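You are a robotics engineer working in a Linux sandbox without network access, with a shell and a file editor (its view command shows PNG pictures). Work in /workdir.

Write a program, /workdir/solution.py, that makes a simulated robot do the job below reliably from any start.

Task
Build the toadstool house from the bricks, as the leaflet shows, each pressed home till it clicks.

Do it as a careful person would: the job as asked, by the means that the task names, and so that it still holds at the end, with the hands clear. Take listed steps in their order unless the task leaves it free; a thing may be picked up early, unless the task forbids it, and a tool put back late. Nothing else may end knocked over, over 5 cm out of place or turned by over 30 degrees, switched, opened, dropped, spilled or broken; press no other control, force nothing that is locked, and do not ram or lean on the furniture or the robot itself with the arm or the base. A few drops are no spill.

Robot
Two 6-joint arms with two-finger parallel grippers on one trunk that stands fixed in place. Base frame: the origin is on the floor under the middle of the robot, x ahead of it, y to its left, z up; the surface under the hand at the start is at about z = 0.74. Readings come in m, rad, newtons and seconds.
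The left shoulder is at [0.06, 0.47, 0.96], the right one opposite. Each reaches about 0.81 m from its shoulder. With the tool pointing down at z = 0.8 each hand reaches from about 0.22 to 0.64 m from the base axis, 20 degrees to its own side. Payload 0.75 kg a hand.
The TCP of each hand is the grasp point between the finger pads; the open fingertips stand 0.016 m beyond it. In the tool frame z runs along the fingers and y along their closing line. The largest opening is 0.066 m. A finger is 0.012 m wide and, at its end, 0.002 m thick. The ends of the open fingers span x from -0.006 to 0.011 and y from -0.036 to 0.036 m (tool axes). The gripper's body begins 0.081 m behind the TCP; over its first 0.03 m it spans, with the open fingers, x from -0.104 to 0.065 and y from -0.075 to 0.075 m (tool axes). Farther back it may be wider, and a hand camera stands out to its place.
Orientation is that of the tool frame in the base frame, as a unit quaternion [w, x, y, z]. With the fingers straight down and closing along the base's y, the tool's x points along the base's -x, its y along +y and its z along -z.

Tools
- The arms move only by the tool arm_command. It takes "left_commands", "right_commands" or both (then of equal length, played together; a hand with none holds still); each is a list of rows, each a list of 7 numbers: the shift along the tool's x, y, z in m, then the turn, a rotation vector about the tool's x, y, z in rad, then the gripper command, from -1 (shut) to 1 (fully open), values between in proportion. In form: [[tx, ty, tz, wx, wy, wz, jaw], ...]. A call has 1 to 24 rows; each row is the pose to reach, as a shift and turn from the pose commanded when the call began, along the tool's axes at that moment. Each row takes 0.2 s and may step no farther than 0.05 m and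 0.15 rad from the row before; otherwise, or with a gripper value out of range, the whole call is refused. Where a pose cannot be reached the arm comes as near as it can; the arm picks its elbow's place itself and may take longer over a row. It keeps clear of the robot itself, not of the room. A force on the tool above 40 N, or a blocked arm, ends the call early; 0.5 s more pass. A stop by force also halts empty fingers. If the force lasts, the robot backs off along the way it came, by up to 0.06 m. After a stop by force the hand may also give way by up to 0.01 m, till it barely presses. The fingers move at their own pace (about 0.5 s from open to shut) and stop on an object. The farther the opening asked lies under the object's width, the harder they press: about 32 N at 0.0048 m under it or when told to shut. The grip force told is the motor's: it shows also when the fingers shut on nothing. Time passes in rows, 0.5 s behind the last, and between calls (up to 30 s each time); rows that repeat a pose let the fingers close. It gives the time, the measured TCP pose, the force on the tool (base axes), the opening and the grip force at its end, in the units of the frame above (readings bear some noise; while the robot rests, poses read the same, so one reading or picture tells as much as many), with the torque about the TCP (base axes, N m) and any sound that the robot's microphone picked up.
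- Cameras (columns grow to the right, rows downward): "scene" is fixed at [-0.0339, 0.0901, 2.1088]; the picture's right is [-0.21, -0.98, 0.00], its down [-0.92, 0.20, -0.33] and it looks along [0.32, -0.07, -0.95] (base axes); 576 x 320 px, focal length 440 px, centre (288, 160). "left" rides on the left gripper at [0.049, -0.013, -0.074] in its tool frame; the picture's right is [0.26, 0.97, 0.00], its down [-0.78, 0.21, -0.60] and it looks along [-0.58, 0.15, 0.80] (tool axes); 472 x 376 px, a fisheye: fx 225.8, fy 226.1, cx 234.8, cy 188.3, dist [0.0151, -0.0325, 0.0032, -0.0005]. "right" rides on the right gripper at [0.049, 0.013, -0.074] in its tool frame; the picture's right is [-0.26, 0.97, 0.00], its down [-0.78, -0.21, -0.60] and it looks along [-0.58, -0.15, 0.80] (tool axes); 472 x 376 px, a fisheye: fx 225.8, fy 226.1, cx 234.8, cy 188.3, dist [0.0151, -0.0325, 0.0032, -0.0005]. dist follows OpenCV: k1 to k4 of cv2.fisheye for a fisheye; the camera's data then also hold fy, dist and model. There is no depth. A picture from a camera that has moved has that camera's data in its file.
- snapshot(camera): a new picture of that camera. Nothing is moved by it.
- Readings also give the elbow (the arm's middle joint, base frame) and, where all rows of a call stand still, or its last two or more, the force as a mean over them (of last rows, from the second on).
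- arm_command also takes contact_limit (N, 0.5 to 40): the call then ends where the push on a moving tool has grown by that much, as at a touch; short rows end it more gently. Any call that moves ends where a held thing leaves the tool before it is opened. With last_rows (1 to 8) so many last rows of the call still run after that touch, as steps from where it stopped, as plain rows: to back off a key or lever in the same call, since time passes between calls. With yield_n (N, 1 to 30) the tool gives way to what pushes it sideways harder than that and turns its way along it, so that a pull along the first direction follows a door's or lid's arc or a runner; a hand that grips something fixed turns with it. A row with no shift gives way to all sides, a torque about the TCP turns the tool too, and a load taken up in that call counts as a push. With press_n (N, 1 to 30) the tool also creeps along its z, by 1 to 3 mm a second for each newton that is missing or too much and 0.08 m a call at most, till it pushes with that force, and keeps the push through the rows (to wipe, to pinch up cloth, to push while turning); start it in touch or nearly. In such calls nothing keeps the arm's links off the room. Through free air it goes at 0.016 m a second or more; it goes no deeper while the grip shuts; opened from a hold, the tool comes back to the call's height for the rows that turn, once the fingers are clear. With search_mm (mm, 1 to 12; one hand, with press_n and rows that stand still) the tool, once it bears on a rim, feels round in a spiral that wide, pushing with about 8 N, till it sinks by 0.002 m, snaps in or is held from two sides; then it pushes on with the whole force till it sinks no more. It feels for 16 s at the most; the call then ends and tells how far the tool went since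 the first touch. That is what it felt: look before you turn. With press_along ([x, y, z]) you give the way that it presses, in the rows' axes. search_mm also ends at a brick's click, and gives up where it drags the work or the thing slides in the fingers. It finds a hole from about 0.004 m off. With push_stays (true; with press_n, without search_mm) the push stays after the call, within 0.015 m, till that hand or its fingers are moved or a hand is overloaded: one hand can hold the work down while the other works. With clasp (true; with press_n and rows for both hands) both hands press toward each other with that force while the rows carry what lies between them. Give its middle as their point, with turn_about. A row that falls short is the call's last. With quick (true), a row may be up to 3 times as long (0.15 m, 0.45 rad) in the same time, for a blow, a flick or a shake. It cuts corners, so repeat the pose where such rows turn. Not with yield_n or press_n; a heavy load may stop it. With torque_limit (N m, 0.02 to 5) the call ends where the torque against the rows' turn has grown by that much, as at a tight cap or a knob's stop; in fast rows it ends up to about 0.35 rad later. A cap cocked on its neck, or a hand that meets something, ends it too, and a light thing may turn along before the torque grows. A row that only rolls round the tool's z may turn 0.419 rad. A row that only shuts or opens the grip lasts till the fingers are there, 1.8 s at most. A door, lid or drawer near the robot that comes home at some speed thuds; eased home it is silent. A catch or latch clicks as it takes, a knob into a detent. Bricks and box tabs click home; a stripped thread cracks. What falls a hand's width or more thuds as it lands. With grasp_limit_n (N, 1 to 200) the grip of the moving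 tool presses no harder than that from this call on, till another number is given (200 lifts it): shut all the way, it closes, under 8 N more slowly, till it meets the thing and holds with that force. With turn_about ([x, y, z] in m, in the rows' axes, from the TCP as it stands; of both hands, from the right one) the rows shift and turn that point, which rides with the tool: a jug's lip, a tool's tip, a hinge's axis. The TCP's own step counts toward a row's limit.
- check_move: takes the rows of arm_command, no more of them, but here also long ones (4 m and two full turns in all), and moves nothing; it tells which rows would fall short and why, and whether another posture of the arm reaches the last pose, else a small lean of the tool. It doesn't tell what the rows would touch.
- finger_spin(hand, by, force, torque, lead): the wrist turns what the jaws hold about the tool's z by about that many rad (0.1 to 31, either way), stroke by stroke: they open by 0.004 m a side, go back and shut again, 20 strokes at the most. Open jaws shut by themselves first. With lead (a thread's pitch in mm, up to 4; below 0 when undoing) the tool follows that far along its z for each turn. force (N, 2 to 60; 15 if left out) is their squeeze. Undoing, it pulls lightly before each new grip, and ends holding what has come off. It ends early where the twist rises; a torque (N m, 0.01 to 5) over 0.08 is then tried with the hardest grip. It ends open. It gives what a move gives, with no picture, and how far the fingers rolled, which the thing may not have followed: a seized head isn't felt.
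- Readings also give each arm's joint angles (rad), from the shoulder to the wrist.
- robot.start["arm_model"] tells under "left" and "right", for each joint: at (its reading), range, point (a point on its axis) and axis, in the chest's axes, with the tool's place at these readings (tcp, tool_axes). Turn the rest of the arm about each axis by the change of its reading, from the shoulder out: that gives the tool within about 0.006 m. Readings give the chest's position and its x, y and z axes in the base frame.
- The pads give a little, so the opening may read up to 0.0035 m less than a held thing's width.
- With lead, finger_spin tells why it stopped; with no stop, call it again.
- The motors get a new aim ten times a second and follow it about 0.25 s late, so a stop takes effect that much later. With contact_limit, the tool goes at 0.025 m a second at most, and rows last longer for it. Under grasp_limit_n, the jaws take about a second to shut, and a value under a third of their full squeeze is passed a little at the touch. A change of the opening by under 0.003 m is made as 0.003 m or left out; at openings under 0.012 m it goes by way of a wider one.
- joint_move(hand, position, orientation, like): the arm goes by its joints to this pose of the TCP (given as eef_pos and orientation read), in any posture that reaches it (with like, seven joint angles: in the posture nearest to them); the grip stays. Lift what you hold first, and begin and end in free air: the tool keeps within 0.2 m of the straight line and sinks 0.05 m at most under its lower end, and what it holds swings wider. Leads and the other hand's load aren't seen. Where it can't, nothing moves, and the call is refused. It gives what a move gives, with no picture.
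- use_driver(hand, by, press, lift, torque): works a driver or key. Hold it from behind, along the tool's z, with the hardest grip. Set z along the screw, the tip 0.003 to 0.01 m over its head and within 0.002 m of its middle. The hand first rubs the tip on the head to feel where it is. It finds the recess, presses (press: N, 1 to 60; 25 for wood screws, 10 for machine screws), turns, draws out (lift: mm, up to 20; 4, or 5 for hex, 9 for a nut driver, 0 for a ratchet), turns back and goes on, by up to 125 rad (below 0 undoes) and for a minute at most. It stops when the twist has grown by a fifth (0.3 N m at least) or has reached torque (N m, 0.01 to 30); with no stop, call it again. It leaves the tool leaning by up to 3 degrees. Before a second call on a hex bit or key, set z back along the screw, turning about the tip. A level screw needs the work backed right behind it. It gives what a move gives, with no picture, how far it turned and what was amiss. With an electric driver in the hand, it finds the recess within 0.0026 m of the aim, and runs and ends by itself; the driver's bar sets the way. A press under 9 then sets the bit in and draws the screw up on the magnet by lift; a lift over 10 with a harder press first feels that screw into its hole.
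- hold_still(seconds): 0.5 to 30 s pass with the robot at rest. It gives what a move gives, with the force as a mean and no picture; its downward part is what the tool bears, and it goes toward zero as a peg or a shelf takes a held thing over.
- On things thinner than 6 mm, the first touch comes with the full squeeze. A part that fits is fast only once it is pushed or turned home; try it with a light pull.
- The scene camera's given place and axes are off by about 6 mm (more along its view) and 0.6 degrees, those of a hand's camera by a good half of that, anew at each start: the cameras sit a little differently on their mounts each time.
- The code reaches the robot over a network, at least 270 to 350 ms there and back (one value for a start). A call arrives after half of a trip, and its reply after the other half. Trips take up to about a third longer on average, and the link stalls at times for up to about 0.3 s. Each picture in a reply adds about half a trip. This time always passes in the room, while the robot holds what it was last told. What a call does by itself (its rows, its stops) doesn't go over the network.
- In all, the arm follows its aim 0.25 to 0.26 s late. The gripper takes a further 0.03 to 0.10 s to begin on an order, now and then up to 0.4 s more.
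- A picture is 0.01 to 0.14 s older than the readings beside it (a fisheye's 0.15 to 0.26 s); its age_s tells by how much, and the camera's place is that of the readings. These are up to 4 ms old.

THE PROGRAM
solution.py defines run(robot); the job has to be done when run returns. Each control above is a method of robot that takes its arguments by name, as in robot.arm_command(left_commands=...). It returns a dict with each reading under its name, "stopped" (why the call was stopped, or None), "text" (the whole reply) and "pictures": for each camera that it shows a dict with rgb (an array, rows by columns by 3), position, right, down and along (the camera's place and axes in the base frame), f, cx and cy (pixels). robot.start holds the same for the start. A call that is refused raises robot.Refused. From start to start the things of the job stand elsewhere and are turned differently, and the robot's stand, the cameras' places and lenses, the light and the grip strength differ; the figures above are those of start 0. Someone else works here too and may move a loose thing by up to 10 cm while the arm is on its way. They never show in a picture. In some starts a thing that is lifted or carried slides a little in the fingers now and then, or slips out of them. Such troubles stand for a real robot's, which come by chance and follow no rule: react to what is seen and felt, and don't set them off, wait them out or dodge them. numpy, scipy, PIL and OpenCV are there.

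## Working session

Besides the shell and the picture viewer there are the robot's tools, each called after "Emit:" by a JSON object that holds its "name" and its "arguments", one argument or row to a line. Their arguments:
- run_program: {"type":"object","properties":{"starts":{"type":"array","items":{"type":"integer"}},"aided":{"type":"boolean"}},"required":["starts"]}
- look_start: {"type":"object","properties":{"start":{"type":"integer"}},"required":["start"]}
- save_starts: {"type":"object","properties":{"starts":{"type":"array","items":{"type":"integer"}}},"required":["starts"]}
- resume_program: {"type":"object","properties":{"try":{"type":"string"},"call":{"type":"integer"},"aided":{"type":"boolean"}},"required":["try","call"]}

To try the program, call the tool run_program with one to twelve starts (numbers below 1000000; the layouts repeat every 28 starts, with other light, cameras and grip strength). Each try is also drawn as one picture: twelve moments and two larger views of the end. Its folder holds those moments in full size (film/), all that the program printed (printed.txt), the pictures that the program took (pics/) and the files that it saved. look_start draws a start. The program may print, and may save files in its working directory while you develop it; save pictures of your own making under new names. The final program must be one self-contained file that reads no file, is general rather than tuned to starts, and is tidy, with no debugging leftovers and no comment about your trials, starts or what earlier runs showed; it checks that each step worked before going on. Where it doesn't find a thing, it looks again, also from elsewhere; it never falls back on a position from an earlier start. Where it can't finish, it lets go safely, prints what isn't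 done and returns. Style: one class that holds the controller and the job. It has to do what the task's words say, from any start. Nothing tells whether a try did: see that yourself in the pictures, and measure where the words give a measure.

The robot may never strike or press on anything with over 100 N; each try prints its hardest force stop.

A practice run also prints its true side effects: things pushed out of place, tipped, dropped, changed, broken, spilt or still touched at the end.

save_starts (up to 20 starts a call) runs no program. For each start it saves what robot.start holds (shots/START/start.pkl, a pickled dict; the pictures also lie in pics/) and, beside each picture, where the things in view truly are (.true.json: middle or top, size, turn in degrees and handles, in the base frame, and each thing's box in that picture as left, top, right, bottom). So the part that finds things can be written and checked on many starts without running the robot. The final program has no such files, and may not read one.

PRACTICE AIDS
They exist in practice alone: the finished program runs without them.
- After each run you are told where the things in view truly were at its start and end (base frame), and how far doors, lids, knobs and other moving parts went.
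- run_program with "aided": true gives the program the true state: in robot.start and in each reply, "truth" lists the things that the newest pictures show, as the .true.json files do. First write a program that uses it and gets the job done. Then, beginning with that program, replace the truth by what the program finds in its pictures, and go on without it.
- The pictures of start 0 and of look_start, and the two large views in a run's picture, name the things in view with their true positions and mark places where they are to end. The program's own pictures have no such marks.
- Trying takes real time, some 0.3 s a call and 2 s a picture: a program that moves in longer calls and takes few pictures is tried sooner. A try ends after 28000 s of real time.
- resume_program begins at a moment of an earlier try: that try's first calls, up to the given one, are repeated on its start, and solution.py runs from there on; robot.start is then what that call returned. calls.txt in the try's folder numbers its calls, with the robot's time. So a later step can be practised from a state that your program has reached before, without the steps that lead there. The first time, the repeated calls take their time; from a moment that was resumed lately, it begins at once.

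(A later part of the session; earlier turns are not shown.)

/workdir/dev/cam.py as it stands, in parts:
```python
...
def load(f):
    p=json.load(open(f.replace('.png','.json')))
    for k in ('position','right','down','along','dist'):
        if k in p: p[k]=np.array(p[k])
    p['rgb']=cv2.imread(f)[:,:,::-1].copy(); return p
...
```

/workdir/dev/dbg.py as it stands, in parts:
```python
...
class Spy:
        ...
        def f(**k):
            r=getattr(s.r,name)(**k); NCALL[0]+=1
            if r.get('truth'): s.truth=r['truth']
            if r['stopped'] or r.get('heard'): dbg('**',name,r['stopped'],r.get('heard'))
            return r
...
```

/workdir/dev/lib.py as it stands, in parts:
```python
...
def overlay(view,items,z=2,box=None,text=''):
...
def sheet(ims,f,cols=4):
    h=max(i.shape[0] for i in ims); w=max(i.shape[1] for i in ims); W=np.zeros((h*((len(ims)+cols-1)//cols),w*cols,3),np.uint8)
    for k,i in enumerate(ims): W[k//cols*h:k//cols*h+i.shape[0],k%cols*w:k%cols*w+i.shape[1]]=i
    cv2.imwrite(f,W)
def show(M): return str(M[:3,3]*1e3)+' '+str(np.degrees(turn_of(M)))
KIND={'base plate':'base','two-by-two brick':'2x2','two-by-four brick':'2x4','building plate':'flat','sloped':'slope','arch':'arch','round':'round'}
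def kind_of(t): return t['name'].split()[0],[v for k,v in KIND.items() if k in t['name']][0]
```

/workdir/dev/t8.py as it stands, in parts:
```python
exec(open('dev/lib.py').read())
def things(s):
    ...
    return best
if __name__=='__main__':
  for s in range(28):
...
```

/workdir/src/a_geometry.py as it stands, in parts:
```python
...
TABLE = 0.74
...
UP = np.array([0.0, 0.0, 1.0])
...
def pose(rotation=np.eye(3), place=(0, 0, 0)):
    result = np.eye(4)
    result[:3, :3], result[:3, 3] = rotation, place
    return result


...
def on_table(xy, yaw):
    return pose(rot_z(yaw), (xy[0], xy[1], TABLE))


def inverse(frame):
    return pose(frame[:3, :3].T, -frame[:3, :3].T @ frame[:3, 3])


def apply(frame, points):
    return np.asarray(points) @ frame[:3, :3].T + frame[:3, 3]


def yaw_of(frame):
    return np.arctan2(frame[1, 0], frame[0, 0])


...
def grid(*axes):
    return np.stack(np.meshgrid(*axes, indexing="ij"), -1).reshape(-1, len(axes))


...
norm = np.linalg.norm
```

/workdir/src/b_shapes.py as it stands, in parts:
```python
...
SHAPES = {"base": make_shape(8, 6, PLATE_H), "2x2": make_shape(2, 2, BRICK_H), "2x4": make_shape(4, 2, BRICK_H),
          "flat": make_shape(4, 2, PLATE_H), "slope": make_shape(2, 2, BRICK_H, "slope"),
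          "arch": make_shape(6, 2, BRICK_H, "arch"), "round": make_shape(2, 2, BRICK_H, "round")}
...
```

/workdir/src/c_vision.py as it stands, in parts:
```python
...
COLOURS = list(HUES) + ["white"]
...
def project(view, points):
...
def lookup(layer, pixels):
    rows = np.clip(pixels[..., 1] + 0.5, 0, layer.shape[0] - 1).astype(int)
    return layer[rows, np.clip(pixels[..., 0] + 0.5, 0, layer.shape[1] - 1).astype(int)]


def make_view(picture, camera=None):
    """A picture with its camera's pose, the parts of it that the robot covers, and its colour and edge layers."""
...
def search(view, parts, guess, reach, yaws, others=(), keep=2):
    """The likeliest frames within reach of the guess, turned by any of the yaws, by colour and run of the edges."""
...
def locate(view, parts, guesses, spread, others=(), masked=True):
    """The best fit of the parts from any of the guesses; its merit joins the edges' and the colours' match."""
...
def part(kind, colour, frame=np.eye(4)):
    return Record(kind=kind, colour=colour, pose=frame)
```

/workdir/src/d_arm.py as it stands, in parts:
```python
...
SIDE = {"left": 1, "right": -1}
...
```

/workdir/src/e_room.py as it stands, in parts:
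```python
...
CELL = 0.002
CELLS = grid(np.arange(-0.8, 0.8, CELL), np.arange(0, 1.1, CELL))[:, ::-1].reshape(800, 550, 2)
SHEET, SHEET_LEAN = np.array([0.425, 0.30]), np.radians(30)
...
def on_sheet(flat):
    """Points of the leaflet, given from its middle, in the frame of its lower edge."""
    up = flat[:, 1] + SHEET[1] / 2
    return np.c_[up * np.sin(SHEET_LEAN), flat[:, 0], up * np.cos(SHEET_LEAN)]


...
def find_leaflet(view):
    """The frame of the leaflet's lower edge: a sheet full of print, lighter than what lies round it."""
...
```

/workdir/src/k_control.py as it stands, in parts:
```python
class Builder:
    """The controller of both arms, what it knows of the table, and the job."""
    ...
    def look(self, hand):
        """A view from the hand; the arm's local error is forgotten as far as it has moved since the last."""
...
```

View /tmp/m.png

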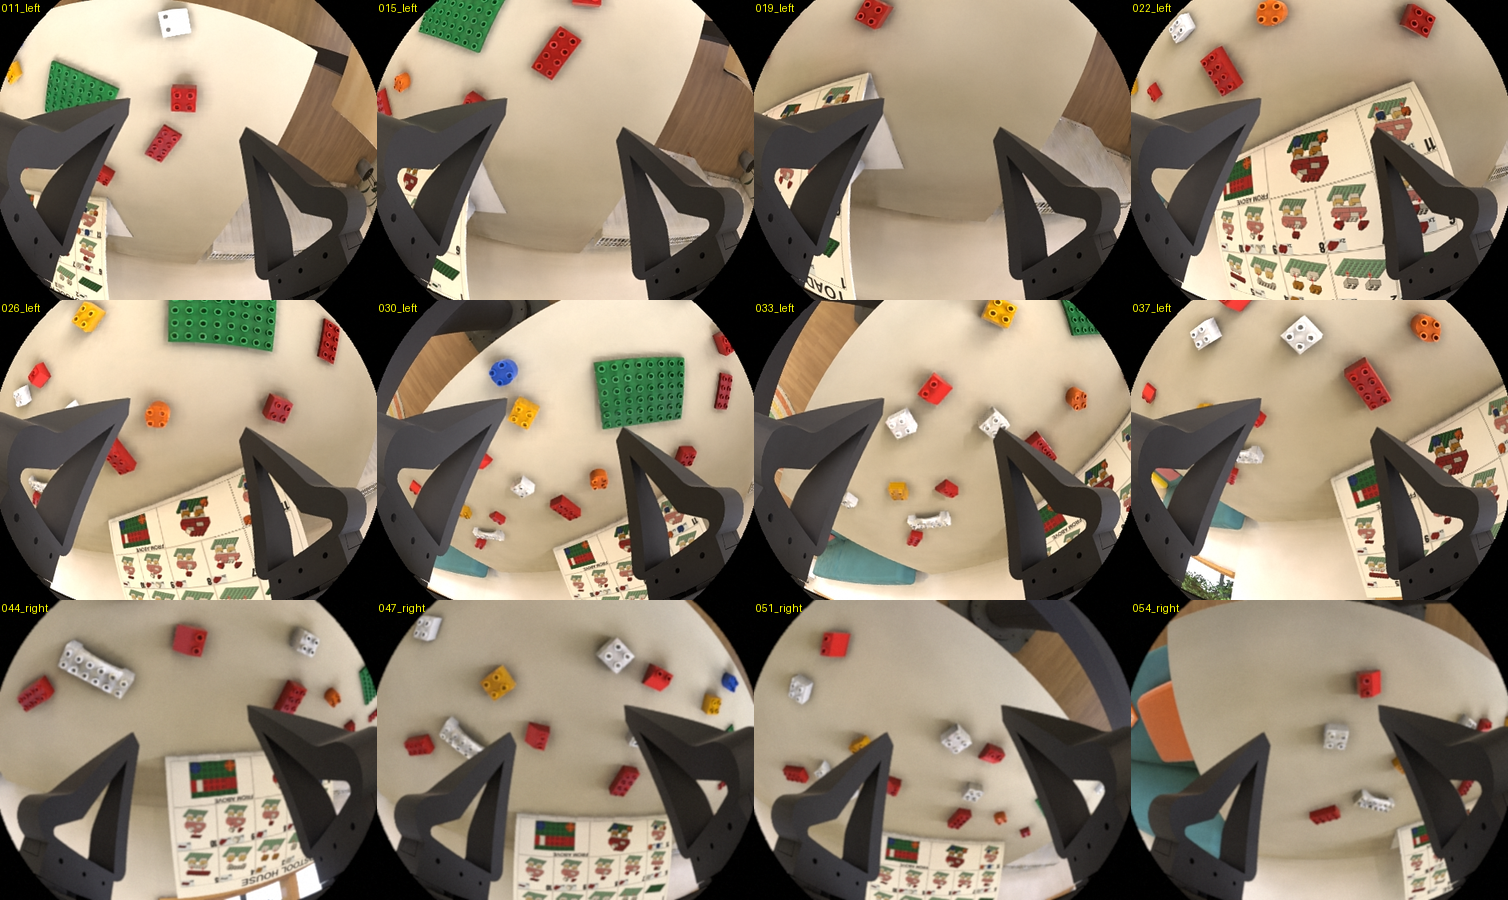

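```bash
cd /workdir && cat > src/f_find.py <<'E'


# ---------------------------------------------------------------- finding bricks

def outline(view, points, grow=0):
    """The part of the picture that a convex body with these corners covers."""
    a, b = np.triu_indices(len(points), 1)
    points = np.vstack([points[a] + t * (points[b] - points[a]) for t in np.linspace(0, 1, 5)])
    mask = np.zeros(view.clear.shape, np.uint8)
    points = points[apply(inverse(view.pose), points)[:, 2] > 0.01]
    if len(points):
        hull = cv2.convexHull(project(view, points).round().astype(np.int32))
        cv2.fillConvexPoly(mask, hull, 1)
        cv2.polylines(mask, [hull], True, 1, 2 * grow + 1)
    return mask > 0


def patches(view, covered, reach):
    """Colour, place and area of each brick-sized patch within reach of the camera; white ones show by their edges."""
    floor = np.dstack([CELLS[::2, ::2], np.full(CELLS[::2, ::2].shape[:2], TABLE + 0.012)])
    pixels = project(view, floor)
    ahead = apply(inverse(view.pose), floor)
    free = lookup(view.clear & ~covered, pixels) & (ahead[..., 2] > 0.3 * norm(ahead, axis=2))
    free &= (norm(ahead, axis=2) < reach + 0.06) & (np.abs(floor[..., :2] - (0.5, 0)) < (0.33, 0.68)).all(2)
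    coloured = cv2.dilate(view.colours[..., :-1].max(2), np.ones((5, 5))) > 0.3
    pale = view.pale - cv2.medianBlur((128 + 300 * view.pale).clip(0, 255).astype(np.uint8), 91) / 300 + 128 / 300
    white = ((norm(view.grain, axis=2) > 0.4) | (cv2.GaussianBlur(pale, (0, 0), 1) > 0.045)) & ~coloured
    found = []
    for index, colour in enumerate(COLOURS):
        mask = (lookup(white if colour == "white" else view.colours[..., index] > 0.5, pixels) & free).astype(np.uint8)
        if colour == "white":
            mask = cv2.morphologyEx(mask, cv2.MORPH_CLOSE, np.ones((3, 3), np.uint8))
        mask = cv2.morphologyEx(mask, cv2.MORPH_OPEN, np.ones((5, 5) if colour == "white" else (3, 3), np.uint8))
        _, _, stats, middles = cv2.connectedComponentsWithStats(mask)
        for cells, middle in zip(stats[1:, 4], middles[1:]):
            place, area = np.r_[CELLS[0, 0] + 2 * CELL * middle, TABLE], cells * (2 * CELL) ** 2
            if 0.0004 < area < (0.02 if colour == "green" else 0.009) and norm(place - view.pose[:3, 3]) < reach:
                found.append(Record(colour=colour, place=place, area=area))
    return found


def identify(view, patch, kinds, others):
    """Fits of each kind to the patch, the likeliest first."""
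    fits = []
    for kind in kinds:
        parts, shape = [part(kind, patch.colour)], SHAPES[kind]
        yaws = np.arange(0, shape.period - 0.01, np.pi / (12 if shape.half[0] < 0.02 else 24))
        guesses = search(view, parts, on_table(patch.place, 0), 0.006 + 0.5 * shape.half[0], yaws, others)
        fit = locate(view, parts, guesses, [0.01, 0.01, 0.003, 0.03, 0.03, 0.2], others)
        fit.parts, fit.evidence = parts, fit.count * (fit.match - 0.4)
        fits.append(fit)
    return sorted(fits, key=lambda fit: -fit.evidence)
E
cat > dev/s1.py <<'E'
exec(open('dev/lib.py').read())
def dbg(*a): pass
U=np.array([1e3]*3+[57.3]*3)
KINDS={'red':['2x2','slope','2x4','flat'],'white':['2x2','slope','arch'],'yellow':['2x2'],'green':['base'],'orange':['round'],'blue':['round']}
def truth_of(log):
    T={}
    for e in log:
        for t in e['truth']:
            c,k=kind_of(t); key=(c,k,round(t['centre'][0],2),round(t['centre'][1],2)); T[key]=(c,k,np.array(t['centre'][:2]),np.radians(t['yaw']))
    return list(T.values())
class Fake:
    def __init__(s,log): s.start=log[1]['reading']; s.e=None
    def snapshot(s,camera): return dict(s.e['reading'],pictures={camera:s.e['pic']})
def sheet_corners(f): return apply(f,on_sheet(grid([-1,1],[-1,1])*(SHEET/2+0.02)))
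if __name__=='__main__':
  rows=[]
  for st in map(int,sys.argv[1:]):
    log=pickle.load(open(f'runs/013_start{st}/log.pkl','rb')); T=truth_of(log); r=Fake(log); b=Builder(r)
    for h in SIDE: b.arms[h].mount=log[0]['mounts'][h]
    sv=make_view(log[0]['pic']); lf=find_leaflet(sv)
    P=patches(sv,outline(sv,sheet_corners(lf)),9)
    miss=[(c,k) for c,k,xy,y in T if not any(p.colour==c and norm(p.place[:2]-xy)<0.045 for p in P)]
    extra=[(p.colour,(p.place[:2]*100).round().tolist()) for p in P if not any(p.colour==c and norm(p.place[:2]-xy)<0.045 for c,k,xy,y in T)]
    print(st,len(T),'scene miss',miss,'extra',extra)
    for i,e in enumerate(log[1:]):
        r.e=e; b.reading=e['reading']; v=b.look(e['hand']); t0=time.time()
        P=patches(v,outline(v,sheet_corners(lf)),0.36); t1=time.time()
        for p in P:
            F=identify(v,p,KINDS[p.colour],[]); f=F[0]
            near=min(T,key=lambda t:norm(t[2]-f.pose[:2,3])); d=norm(near[2]-f.pose[:2,3]); true=near[1] if d<0.04 and near[0]==p.colour else 'none'
            dy=(yaw_of(f.pose)-near[3]+np.pi)%(2*np.pi)-np.pi
            vis=lookup(v.clear,project(v,apply(f.pose,SHAPES[f.parts[0].kind].edges[:,:3]))).mean()
            rows.append(dict(st=st,i=i,colour=p.colour,true=true,dist=norm(p.place-v.pose[:3,3]),area=p.area,vis=vis,d=d,dy=dy,fits=[(g.parts[0].kind,g.match,g.colour,g.count,g.pose) for g in F]))
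    print(t1-t0,time.time()-t1)
  pickle.dump(rows,open('/tmp/rows_%s.pkl'%sys.argv[1],'wb'))
E
export OMP_NUM_THREADS=1 OPENBLAS_NUM_THREADS=1; time (python dev/s1.py 1 3 7 11 > /tmp/a.txt 2>&1 & python dev/s1.py 12 18 20 24 > /tmp/b.txt 2>&1; wait); cat /tmp/a.txt /tmp/b.txt
```

```text
1 16 scene miss [('white', '2x2'), ('yellow', '2x2'), ('white', 'arch')] extra [('orange', [58.0, -64.0]), ('orange', [62.0, -1.0]), ('orange', [48.0, 18.0]), ('blue', [60.0, 8.0]), ('white', [34.0, -38.0]), ('white', [37.0, -37.0]), ('white', [23.0, -26.0]), ('white', [59.0, 0.0]), ('white', [42.0, 4.0]), ('white', [51.0, 1.0]), ('white', [64.0, 13.0]), ('white', [27.0, 15.0]), ('white', [45.0, 23.0]), ('white', [35.0, 26.0]), ('white', [24.0, 29.0]), ('white', [48.0, 59.0])]
0.03908562660217285 2.575031042098999
3 16 scene miss [('white', 'arch'), ('white', '2x2')] extra [('orange', [54.0, 43.0]), ('blue', [34.0, 43.0]), ('white', [26.0, -59.0]), ('white', [35.0, -35.0]), ('white', [30.0, -32.0]), ('white', [21.0, -29.0]), ('white', [22.0, -14.0]), ('white', [61.0, -13.0]), ('white', [52.0, -8.0]), ('white', [56.0, -4.0]), ('white', [23.0, 10.0]), ('white', [30.0, 14.0]), ('white', [45.0, 14.0]), ('white', [49.0, 26.0]), ('white', [36.0, 29.0]), ('white', [54.0, 32.0]), ('white', [32.0, 34.0]), ('white', [33.0, 41.0]), ('white', [53.0, 41.0]), ('white', [23.0, 52.0]), ('white', [25.0, 61.0]), ('white', [45.0, 61.0]), ('white', [57.0, 61.0])]
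0.0357966423034668 1.2573189735412598
7 16 scene miss [('white', '2x2'), ('white', '2x2'), ('white', 'arch'), ('white', 'slope')] extra [('orange', [38.0, 41.0]), ('blue', [53.0, -5.0]), ('white', [21.0, -41.0]), ('white', [22.0, -35.0]), ('white', [79.0, -18.0]), ('white', [53.0, -21.0]), ('white', [23.0, -21.0]), ('white', [56.0, 2.0]), ('white', [69.0, -1.0]), ('white', [24.0, 6.0]), ('white', [24.0, 16.0]), ('white', [34.0, 26.0]), ('white', [23.0, 28.0]), ('white', [20.0, 33.0]), ('white', [38.0, 38.0]), ('white', [24.0, 41.0]), ('white', [20.0, 45.0]), ('white', [19.0, 49.0]), ('white', [74.0, 65.0]), ('white', [39.0, 65.0]), ('white', [54.0, 65.0])]
0.03542137145996094 4.26295018196106
Traceback (most recent call last):
  File "/workdir/dev/s1.py", line 18, in <module>
    log=pickle.load(open(f'runs/013_start{st}/log.pkl','rb')); T=truth_of(log); r=Fake(log); b=Builder(r)
                                                                 ~~~~~~~~^^^^^
  File "/workdir/dev/s1.py", line 9, in truth_of
    c,k=kind_of(t); key=(c,k,round(t['centre'][0],2),round(t['centre'][1],2)); T[key]=(c,k,np.array(t['centre'][:2]),np.radians(t['yaw']))
        ~~~~~~~^^^
  File "<string>", line 22, in kind_of
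IndexError: list index out of range
12 17 scene miss [('white', '2x2'), ('white', '2x2'), ('yellow', '2x2'), ('white', 'arch'), ('red', '2x4'), ('red', '2x4')] extra [('orange', [45.0, -64.0]), ('white', [55.0, -58.0]), ('white', [68.0, -10.0]), ('white', [70.0, 4.0]), ('white', [82.0, 14.0]), ('white', [27.0, 19.0]), ('white', [56.0, 17.0]), ('white', [78.0, 18.0]), ('white', [21.0, 19.0]), ('white', [58.0, 24.0]), ('white', [48.0, 24.0]), ('white', [53.0, 26.0]), ('white', [29.0, 31.0]), ('white', [57.0, 38.0]), ('white', [51.0, 38.0]), ('white', [48.0, 42.0]), ('white', [79.0, 62.0])]
0.0431828498840332 2.200967788696289
18 16 scene miss [('white', '2x2'), ('white', '2x2'), ('white', 'arch'), ('white', '2x2')] extra [('orange', [38.0, 29.0]), ('blue', [35.0, 48.0]), ('white', [64.0, -22.0]), ('white', [77.0, -17.0]), ('white', [70.0, -14.0]), ('white', [70.0, 6.0]), ('white', [63.0, 7.0]), ('white', [25.0, 14.0]), ('white', [55.0, 19.0]), ('white', [60.0, 20.0]), ('white', [51.0, 26.0]), ('white', [23.0, 28.0]), ('white', [21.0, 34.0]), ('white', [22.0, 55.0]), ('white', [21.0, 61.0])]
0.03527522087097168 3.7693488597869873
20 16 scene miss [('white', 'arch'), ('white', 'slope')] extra [('orange', [55.0, -67.0]), ('orange', [50.0, 17.0]), ('blue', [28.0, 14.0]), ('white', [41.0, -58.0]), ('white', [51.0, -58.0]), ('white', [63.0, -58.0]), ('white', [63.0, -36.0]), ('white', [66.0, -35.0]), ('white', [30.0, -30.0]), ('white', [23.0, -29.0]), ('white', [48.0, -22.0]), ('white', [52.0, -14.0]), ('white', [49.0, -12.0]), ('white', [76.0, -10.0]), ('white', [23.0, -7.0]), ('white', [23.0, 1.0]), ('white', [56.0, 4.0]), ('white', [28.0, 10.0]), ('white', [47.0, 14.0]), ('white', [35.0, 21.0]), ('white', [23.0, 21.0]), ('white', [61.0, 22.0]), ('white', [44.0, 23.0]), ('white',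 [52.0, 30.0]), ('white', [60.0, 27.0]), ('white', [45.0, 39.0]), ('white', [24.0, 59.0]), ('white', [39.0, 61.0]), ('white', [50.0, 62.0]), ('white', [68.0, 63.0]), ('white', [59.0, 62.0])]
0.031889915466308594 3.246380567550659
24 16 scene miss [('white', '2x2'), ('white', 'arch')] extra [('orange', [54.0, 28.0]), ('blue', [46.0, 37.0]), ('white', [38.0, -59.0]), ('white', [30.0, -36.0]), ('white', [48.0, -31.0]), ('white', [81.0, -34.0]), ('white', [30.0, -21.0]), ('white', [19.0, -21.0]), ('white', [68.0, -15.0]), ('white', [73.0, 0.0]), ('white', [52.0, -4.0]), ('white', [45.0, -1.0]), ('white', [32.0, 3.0]), ('white', [48.0, 4.0]), ('white', [61.0, 4.0]), ('white', [66.0, 13.0]), ('white', [19.0, 14.0]), ('white', [41.0, 19.0]), ('white', [62.0, 16.0]), ('white', [53.0, 25.0]), ('white', [72.0, 31.0]), ('white', [23.0, 32.0]), ('white', [32.0, 32.0]), ('white', [46.0, 35.0]), ('white', [56.0, 37.0]), ('white', [20.0, 54.0]), ('white', [19.0, 60.0]), ('white', [61.0, 66.0]), ('white', [34.0, 67.0])]
0.03670549392700195 3.985050678253174
real	6m23.552s
user	11m3.592s
sys	0m0.489s
```

```bash
cd /workdir && python - <<'E'
import json,pickle,glob
print({t['name'] for e in pickle.load(open('runs/013_start11/log.pkl','rb')) for t in e['truth']})
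E
cat > dev/s2.py <<'E'
import pickle,glob,numpy as np,collections
rows=sum([pickle.load(open(f,'rb')) for f in glob.glob('/tmp/rows_*.pkl')],[])
print(len(rows),collections.Counter((r['colour'],r['true']) for r in rows))
q=lambda a:np.round(np.percentile(a,[0,5,25,50,75,95,100]),2) if len(a) else None
for col in ('red','white','yellow','green'):
  for lo,hi in ((0,0.28),(0.28,0.4)):
    R=[r for r in rows if r['colour']==col and r['true']!='none' and r['vis']>0.9 and lo<r['dist']<hi]
    if R: print(col,lo,len(R),'wrong',sum(r['fits'][0][0]!=r['true'] for r in R),'match',q([r['fits'][0][1] for r in R]),'col',q([r['fits'][0][2] for r in R]))
  R=[r for r in rows if r['colour']==col and r['true']=='none']
  if R: print(col,'false',len(R),'match',q([r['fits'][0][1] for r in R]),'col',q([r['fits'][0][2] for r in R]))
E
python dev/s2.py
```

```text
{'red two-by-two sloped brick', 'white two-by-two sloped brick', 'white two-by-two brick', 'red two-by-two brick', 'red two-by-four brick', 'orange round brick', 'red two-by-four building plate', 'green base plate', 'leaflet', 'yellow two-by-two brick', 'white two-by-six arch brick'}
417 Counter({('white', 'none'): 127, ('white', '2x2'): 54, ('red', 'slope'): 49, ('red', '2x4'): 39, ('yellow', '2x2'): 32, ('red', '2x2'): 25, ('green', 'base'): 23, ('red', 'flat'): 15, ('orange', 'none'): 14, ('white', 'arch'): 12, ('white', 'slope'): 11, ('blue', 'none'): 11, ('orange', 'round'): 4, ('red', 'none'): 1})
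red 0 51 wrong 1 match [0.41 0.51 0.59 0.7  0.78 0.87 0.9 ] col [0.97 0.98 1.   1.   1.   1.   1.  ]
red 0.28 48 wrong 6 match [0.32 0.4  0.49 0.6  0.65 0.74 0.83] col [0.6  0.78 0.97 1.   1.   1.   1.  ]
red false 1 match [0.39 0.39 0.39 0.39 0.39 0.39 0.39] col [0.96 0.96 0.96 0.96 0.96 0.96 0.96]
white 0 36 wrong 3 match [0.41 0.46 0.53 0.62 0.68 0.81 0.83] col [0.51 0.63 0.77 0.84 0.88 0.97 0.99]
white 0.28 19 wrong 3 match [0.3  0.47 0.55 0.61 0.68 0.71 0.73] col [0.49 0.63 0.71 0.83 0.9  0.92 0.97]
white false 127 match [0.05 0.11 0.19 0.26 0.32 0.44 0.63] col [-0.25 -0.06 -0.01  0.    0.03  0.4   0.65]
yellow 0 13 wrong 0 match [0.4  0.44 0.67 0.71 0.76 0.79 0.8 ] col [0.87 0.9  0.95 1.   1.   1.   1.  ]
yellow 0.28 14 wrong 0 match [0.33 0.35 0.5  0.61 0.66 0.72 0.75] col [0.8  0.84 0.92 0.98 1.   1.   1.  ]
green 0 4 wrong 0 match [0.55 0.56 0.6  0.66 0.71 0.73 0.74] col [1. 1. 1. 1. 1. 1. 1.]
green 0.28 3 wrong 0 match [0.2  0.21 0.23 0.25 0.26 0.27 0.27] col [0.93 0.93 0.95 0.97 0.97 0.97 0.97]
```

```bash
cd /workdir && sed -i "s/'round':'round'}/'round':'round','leaflet':'leaflet'}/" dev/lib.py && cat > /tmp/t.py <<'E'
exec(open('dev/s1.py').read().split("if __name__")[0])
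log=pickle.load(open('runs/013_start11/log.pkl','rb')); print([t for e in log for t in e['truth'] if t['name']=='leaflet'][0])
rows=sum([pickle.load(open(f,'rb')) for f in glob.glob('/tmp/rows_*.pkl')],[]); ims=[]
for r in rows:
    bad=(r['true']!='none' and r['vis']>0.9 and r['fits'][0][0]!=r['true']) or (r['true']=='none' and r['colour'] in('white','red') and r['fits'][0][1]>0.38) or (r['colour']=='green' and r['vis']>0.9 and r['fits'][0][1]<0.4)
    if not bad: continue
    log=pickle.load(open(f"runs/013_start{r['st']}/log.pkl",'rb')); e=log[r['i']+1]; fk=Fake(log); fk.e=e; b=Builder(fk); b.reading=e['reading']; b.arms[e['hand']].mount=log[0]['mounts'][e['hand']]; v=b.look(e['hand'])
    k,m,c,n,P=r['fits'][0]; u=project(v,P[:3,3]+0.01*UP)
    ims.append(overlay(v,[([part(k,r['colour'])],P)],3,(u[0]-35,u[1]-30,u[0]+35,u[1]+30),f"{r['true']}>{k} {m:.2f} {r['dist']:.2f}"))
    print(r['st'],r['i'],r['true'],[(k,round(m,2),round(c,2),n) for k,m,c,n,P in r['fits']])
sheet(ims,'/tmp/m.png',7)
E
python /tmp/t.py | sed 's/np.float64//g'
```

```text
{'name': 'leaflet', 'centre': [0.734, -0.03, 0.873], 'size': [0.42, 0.193, 0.265], 'yaw': -97.0, 'tilt': 0, 'foot_top_z': [0.74, 1.005]}
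12 0 none [('2x2', 0.41, (-0.0), 97), ('slope', 0.4, (-0.0), 97), ('arch', 0.27, (-0.0), 259)]
12 6 2x2 [('slope', 0.44, (0.95), 131), ('2x2', 0.39, (0.98), 167), ('2x4', 0.26, (0.64), 286), ('flat', 0.24, (0.78), 271)]
12 8 2x4 [('flat', 0.65, (0.97), 263), ('2x4', 0.62, (1.0), 248), ('slope', 0.49, (0.84), 138), ('2x2', 0.42, (0.85), 158)]
12 9 base [('base', 0.2, (0.93), 1157)]
12 10 2x4 [('2x2', 0.47, (0.74), 167), ('slope', 0.44, (0.76), 134), ('2x4', 0.42, (1.0), 280), ('flat', 0.32, (0.82), 265)]
12 10 2x2 [('slope', 0.49, (0.49), 134), ('2x2', 0.46, (0.57), 167), ('arch', 0.17, (0.33), 379)]
12 11 none [('slope', 0.39, (0.96), 101), ('2x2', 0.37, (0.98), 118), ('2x4', 0.36, (0.99), 117), ('flat', 0.28, (0.84), 140)]
12 11 none [('slope', 0.49, (-0.02), 60), ('2x2', 0.42, (-0.02), 94), ('arch', 0.28, (-0.03), 273)]
12 12 2x4 [('flat', 0.37, (0.89), 271), ('slope', 0.31, (0.76), 135), ('2x2', 0.31, (0.84), 167), ('2x4', 0.3, (0.96), 286)]
18 0 none [('slope', 0.39, (-0.06), 137), ('2x2', 0.26, (-0.1), 173), ('arch', 0.22, (0.32), 368)]
18 0 none [('slope', 0.46, (-0.02), 137), ('2x2', 0.38, (-0.02), 173), ('arch', 0.25, (0.01), 386)]
18 0 none [('slope', 0.44, (0.33), 126), ('2x2', 0.34, (0.26), 170), ('arch', 0.24, (0.27), 370)]
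18 1 none [('arch', 0.41, (0.07), 236), ('slope', 0.31, (-0.03), 138), ('2x2', 0.17, (-0.02), 134)]
18 3 none [('slope', 0.6, (-0.02), 138), ('2x2', 0.43, (-0.02), 157), ('arch', 0.36, (-0.04), 368)]
18 4 none [('arch', 0.63, (-0.01), 216), ('slope', 0.26, (-0.01), 105), ('2x2', 0.19, (-0.01), 151)]
18 4 none [('arch', 0.43, (-0.03), 250), ('slope', 0.25, (-0.09), 141), ('2x2', 0.22, (-0.04), 147)]
18 4 2x2 [('slope', 0.58, (0.87), 137), ('2x2', 0.49, (0.89), 173), ('arch', 0.25, (0.48), 305)]
18 5 none [('slope', 0.44, (-0.11), 137), ('2x2', 0.34, (-0.11), 173), ('arch', 0.16, (0.06), 368)]
18 6 none [('arch', 0.46, (-0.04), 385), ('slope', 0.34, (0.0), 137), ('2x2', 0.29, (-0.0), 156)]
18 7 base [('base', 0.25, (0.97), 1127)]
18 7 2x2 [('slope', 0.52, (0.88), 143), ('2x2', 0.35, (0.8), 174), ('arch', 0.29, (0.38), 381)]
20 0 none [('slope', 0.44, (-0.02), 143), ('2x2', 0.3, (-0.02), 174), ('arch', 0.34, (-0.02), 330)]
20 8 2x4 [('slope', 0.43, (0.84), 134), ('2x2', 0.39, (0.88), 167), ('2x4', 0.39, (0.98), 286), ('flat', 0.28, (0.78), 271)]
20 9 2x4 [('slope', 0.39, (0.6), 136), ('2x2', 0.35, (0.83), 163), ('flat', 0.36, (0.74), 263), ('2x4', 0.33, (1.0), 279)]
20 9 2x2 [('slope', 0.61, (0.91), 133), ('2x2', 0.6, (0.91), 144), ('arch', 0.52, (0.88), 139)]
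20 10 2x2 [('slope', 0.3, (0.73), 136), ('2x2', 0.18, (0.69), 161), ('arch', 0.21, (0.24), 366)]
24 2 none [('arch', 0.4, (0.08), 177), ('slope', 0.38, (0.02), 71), ('2x2', 0.36, (0.03), 95)]
24 4 flat [('slope', 0.32, (0.68), 131), ('flat', 0.35, (0.76), 265), ('2x2', 0.28, (0.75), 163), ('2x4', 0.3, (0.91), 277)]
24 4 none [('slope', 0.63, (0.0), 50), ('2x2', 0.27, (0.0), 82), ('arch', 0.22, (0.0), 239)]
24 4 slope [('2x2', 0.53, (0.81), 170), ('slope', 0.52, (0.83), 141), ('arch', 0.25, (0.53), 190)]
24 5 none [('arch', 0.4, (-0.0), 371), ('slope', 0.22, (-0.0), 138), ('2x2', 0.18, (-0.0), 158)]
24 9 base [('base', 0.27, (0.97), 1109)]
```

View /tmp/m.png

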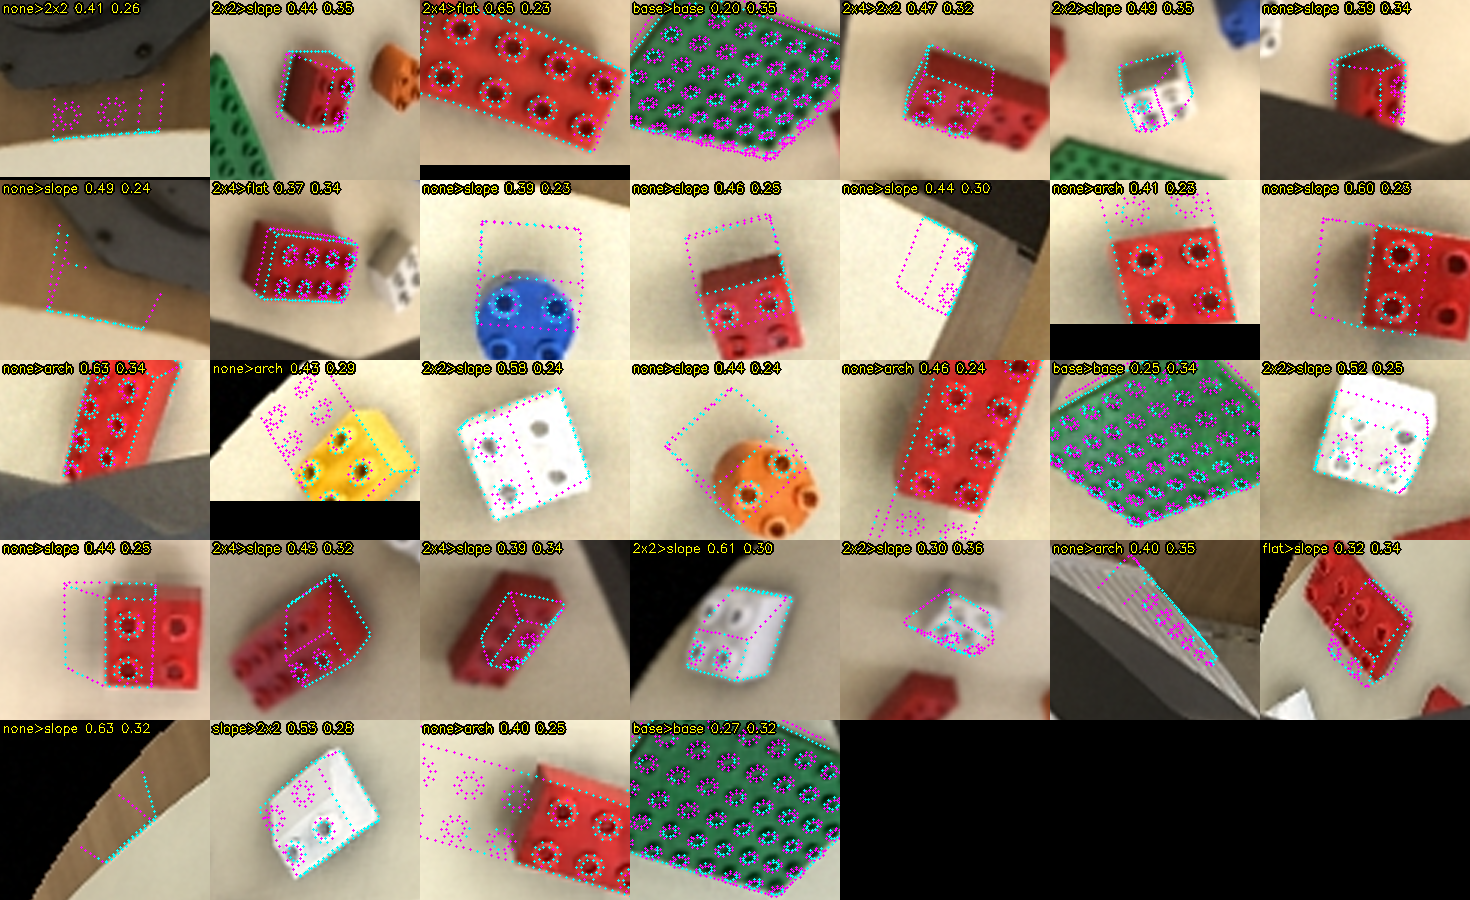

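```bash
cd /workdir && sed -i "s/c,k=kind_of(t); key/c,k=kind_of(t)\n            if k=='leaflet': continue\n            key/" dev/s1.py && cat > /tmp/t.py <<'E'
exec(open('dev/s1.py').read().split("if __name__")[0])
V=[]
for st in (1,3,7,11,12,18,20,24):
    log=pickle.load(open(f'runs/013_start{st}/log.pkl','rb')); T=truth_of(log); sv=make_view(log[0]['pic']); lf=find_leaflet(sv); V.append((st,sv,T,lf,9))
    fk=Fake(log); b=Builder(fk)
    for e in log[1:]:
        fk.e=e; b.reading=e['reading']; b.arms[e['hand']].mount=log[0]['mounts'][e['hand']]; V.append((st,b.look(e['hand']),T,lf,0.32))
src=open('src/f_find.py').read()
old=[l for l in src.split('\n') if l.strip().startswith('white =')][0]
for name,expr,op in [('abs',"(cv2.GaussianBlur(view.pale,(0,0),1)>0.05)&~coloured",5),('loc.03',"(cv2.GaussianBlur(pale,(0,0),1)>0.03)&~coloured",5),('loc.045',"(cv2.GaussianBlur(pale,(0,0),1)>0.045)&~coloured",5),('loc.045o4',"(cv2.GaussianBlur(pale,(0,0),1)>0.045)&~coloured",4),('loc.06',"(cv2.GaussianBlur(pale,(0,0),1)>0.06)&~coloured",4)]:
    exec(src.replace(old,'    white = '+expr).replace('(5, 5) if',f'({op}, {op}) if'))
    out={9:[0,0,0],0.32:[0,0,0]}; ms=[]; A={}
    for i,(st,v,T,lf,reach) in enumerate(V):
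        P=patches(v,outline(v,sheet_corners(lf)),reach); W=[p for p in P if p.colour=='white']
        for c,k,xy,y in T:
            pts=apply(on_table(xy,y),SHAPES[k].ring)
            if norm(np.r_[xy,TABLE]-v.pose[:3,3])<reach-0.03 and lookup(v.clear,project(v,pts)).mean()>0.98:
                hit=[p for p in P if p.colour==c and norm(p.place[:2]-xy)<0.04]
                if hit and reach<1: A.setdefault((c=='white',k),[]).append(hit[0].area*1e6)
                if c=='white':
                    out[reach][0]+=1; out[reach][1]+=not hit
                    if not hit: ms.append((st,i%15,k))
        out[reach][2]+=sum(not any(c=='white' and norm(p.place[:2]-xy)<0.05 for c,k,xy,y in T) for p in W)
    print(name,out,ms)
for k,a in A.items(): print(k,np.percentile(a,[0,10,50,90,100]).round())
E
python /tmp/t.py
```

```text
abs {9: [37, 2, 9], 0.32: [66, 3, 26]} [(3, 2, 'slope'), (3, 5, 'slope'), (18, 0, '2x2'), (18, 4, 'slope'), (20, 0, 'slope')]
loc.03 {9: [37, 2, 20], 0.32: [66, 1, 32]} [(3, 2, 'slope'), (18, 0, '2x2'), (20, 0, '2x2')]
loc.045 {9: [37, 1, 8], 0.32: [66, 1, 18]} [(3, 2, 'slope'), (18, 0, '2x2')]
loc.045o4 {9: [37, 1, 8], 0.32: [66, 1, 21]} [(3, 2, 'slope'), (18, 0, '2x2')]
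loc.06 {9: [37, 0, 7], 0.32: [66, 1, 16]} [(3, 2, 'slope')]
(False, '2x4') [2032. 2186. 2464. 2949. 3472.]
(True, 'slope') [ 592.  830. 1008. 1371. 1520.]
(False, '2x2') [ 960. 1040. 1264. 1502. 1840.]
(False, 'slope') [ 944.  989. 1104. 1315. 1424.]
(False, 'flat') [1744. 1770. 1944. 2107. 2192.]
(True, '2x2') [ 960.  992. 1136. 1400. 1824.]
(True, 'arch') [2944. 2976. 3184. 4016. 4080.]
(False, 'base') [10512. 10552. 11512. 11840. 11936.]
(False, 'round') [ 928.  938.  976. 1219. 1280.]
```

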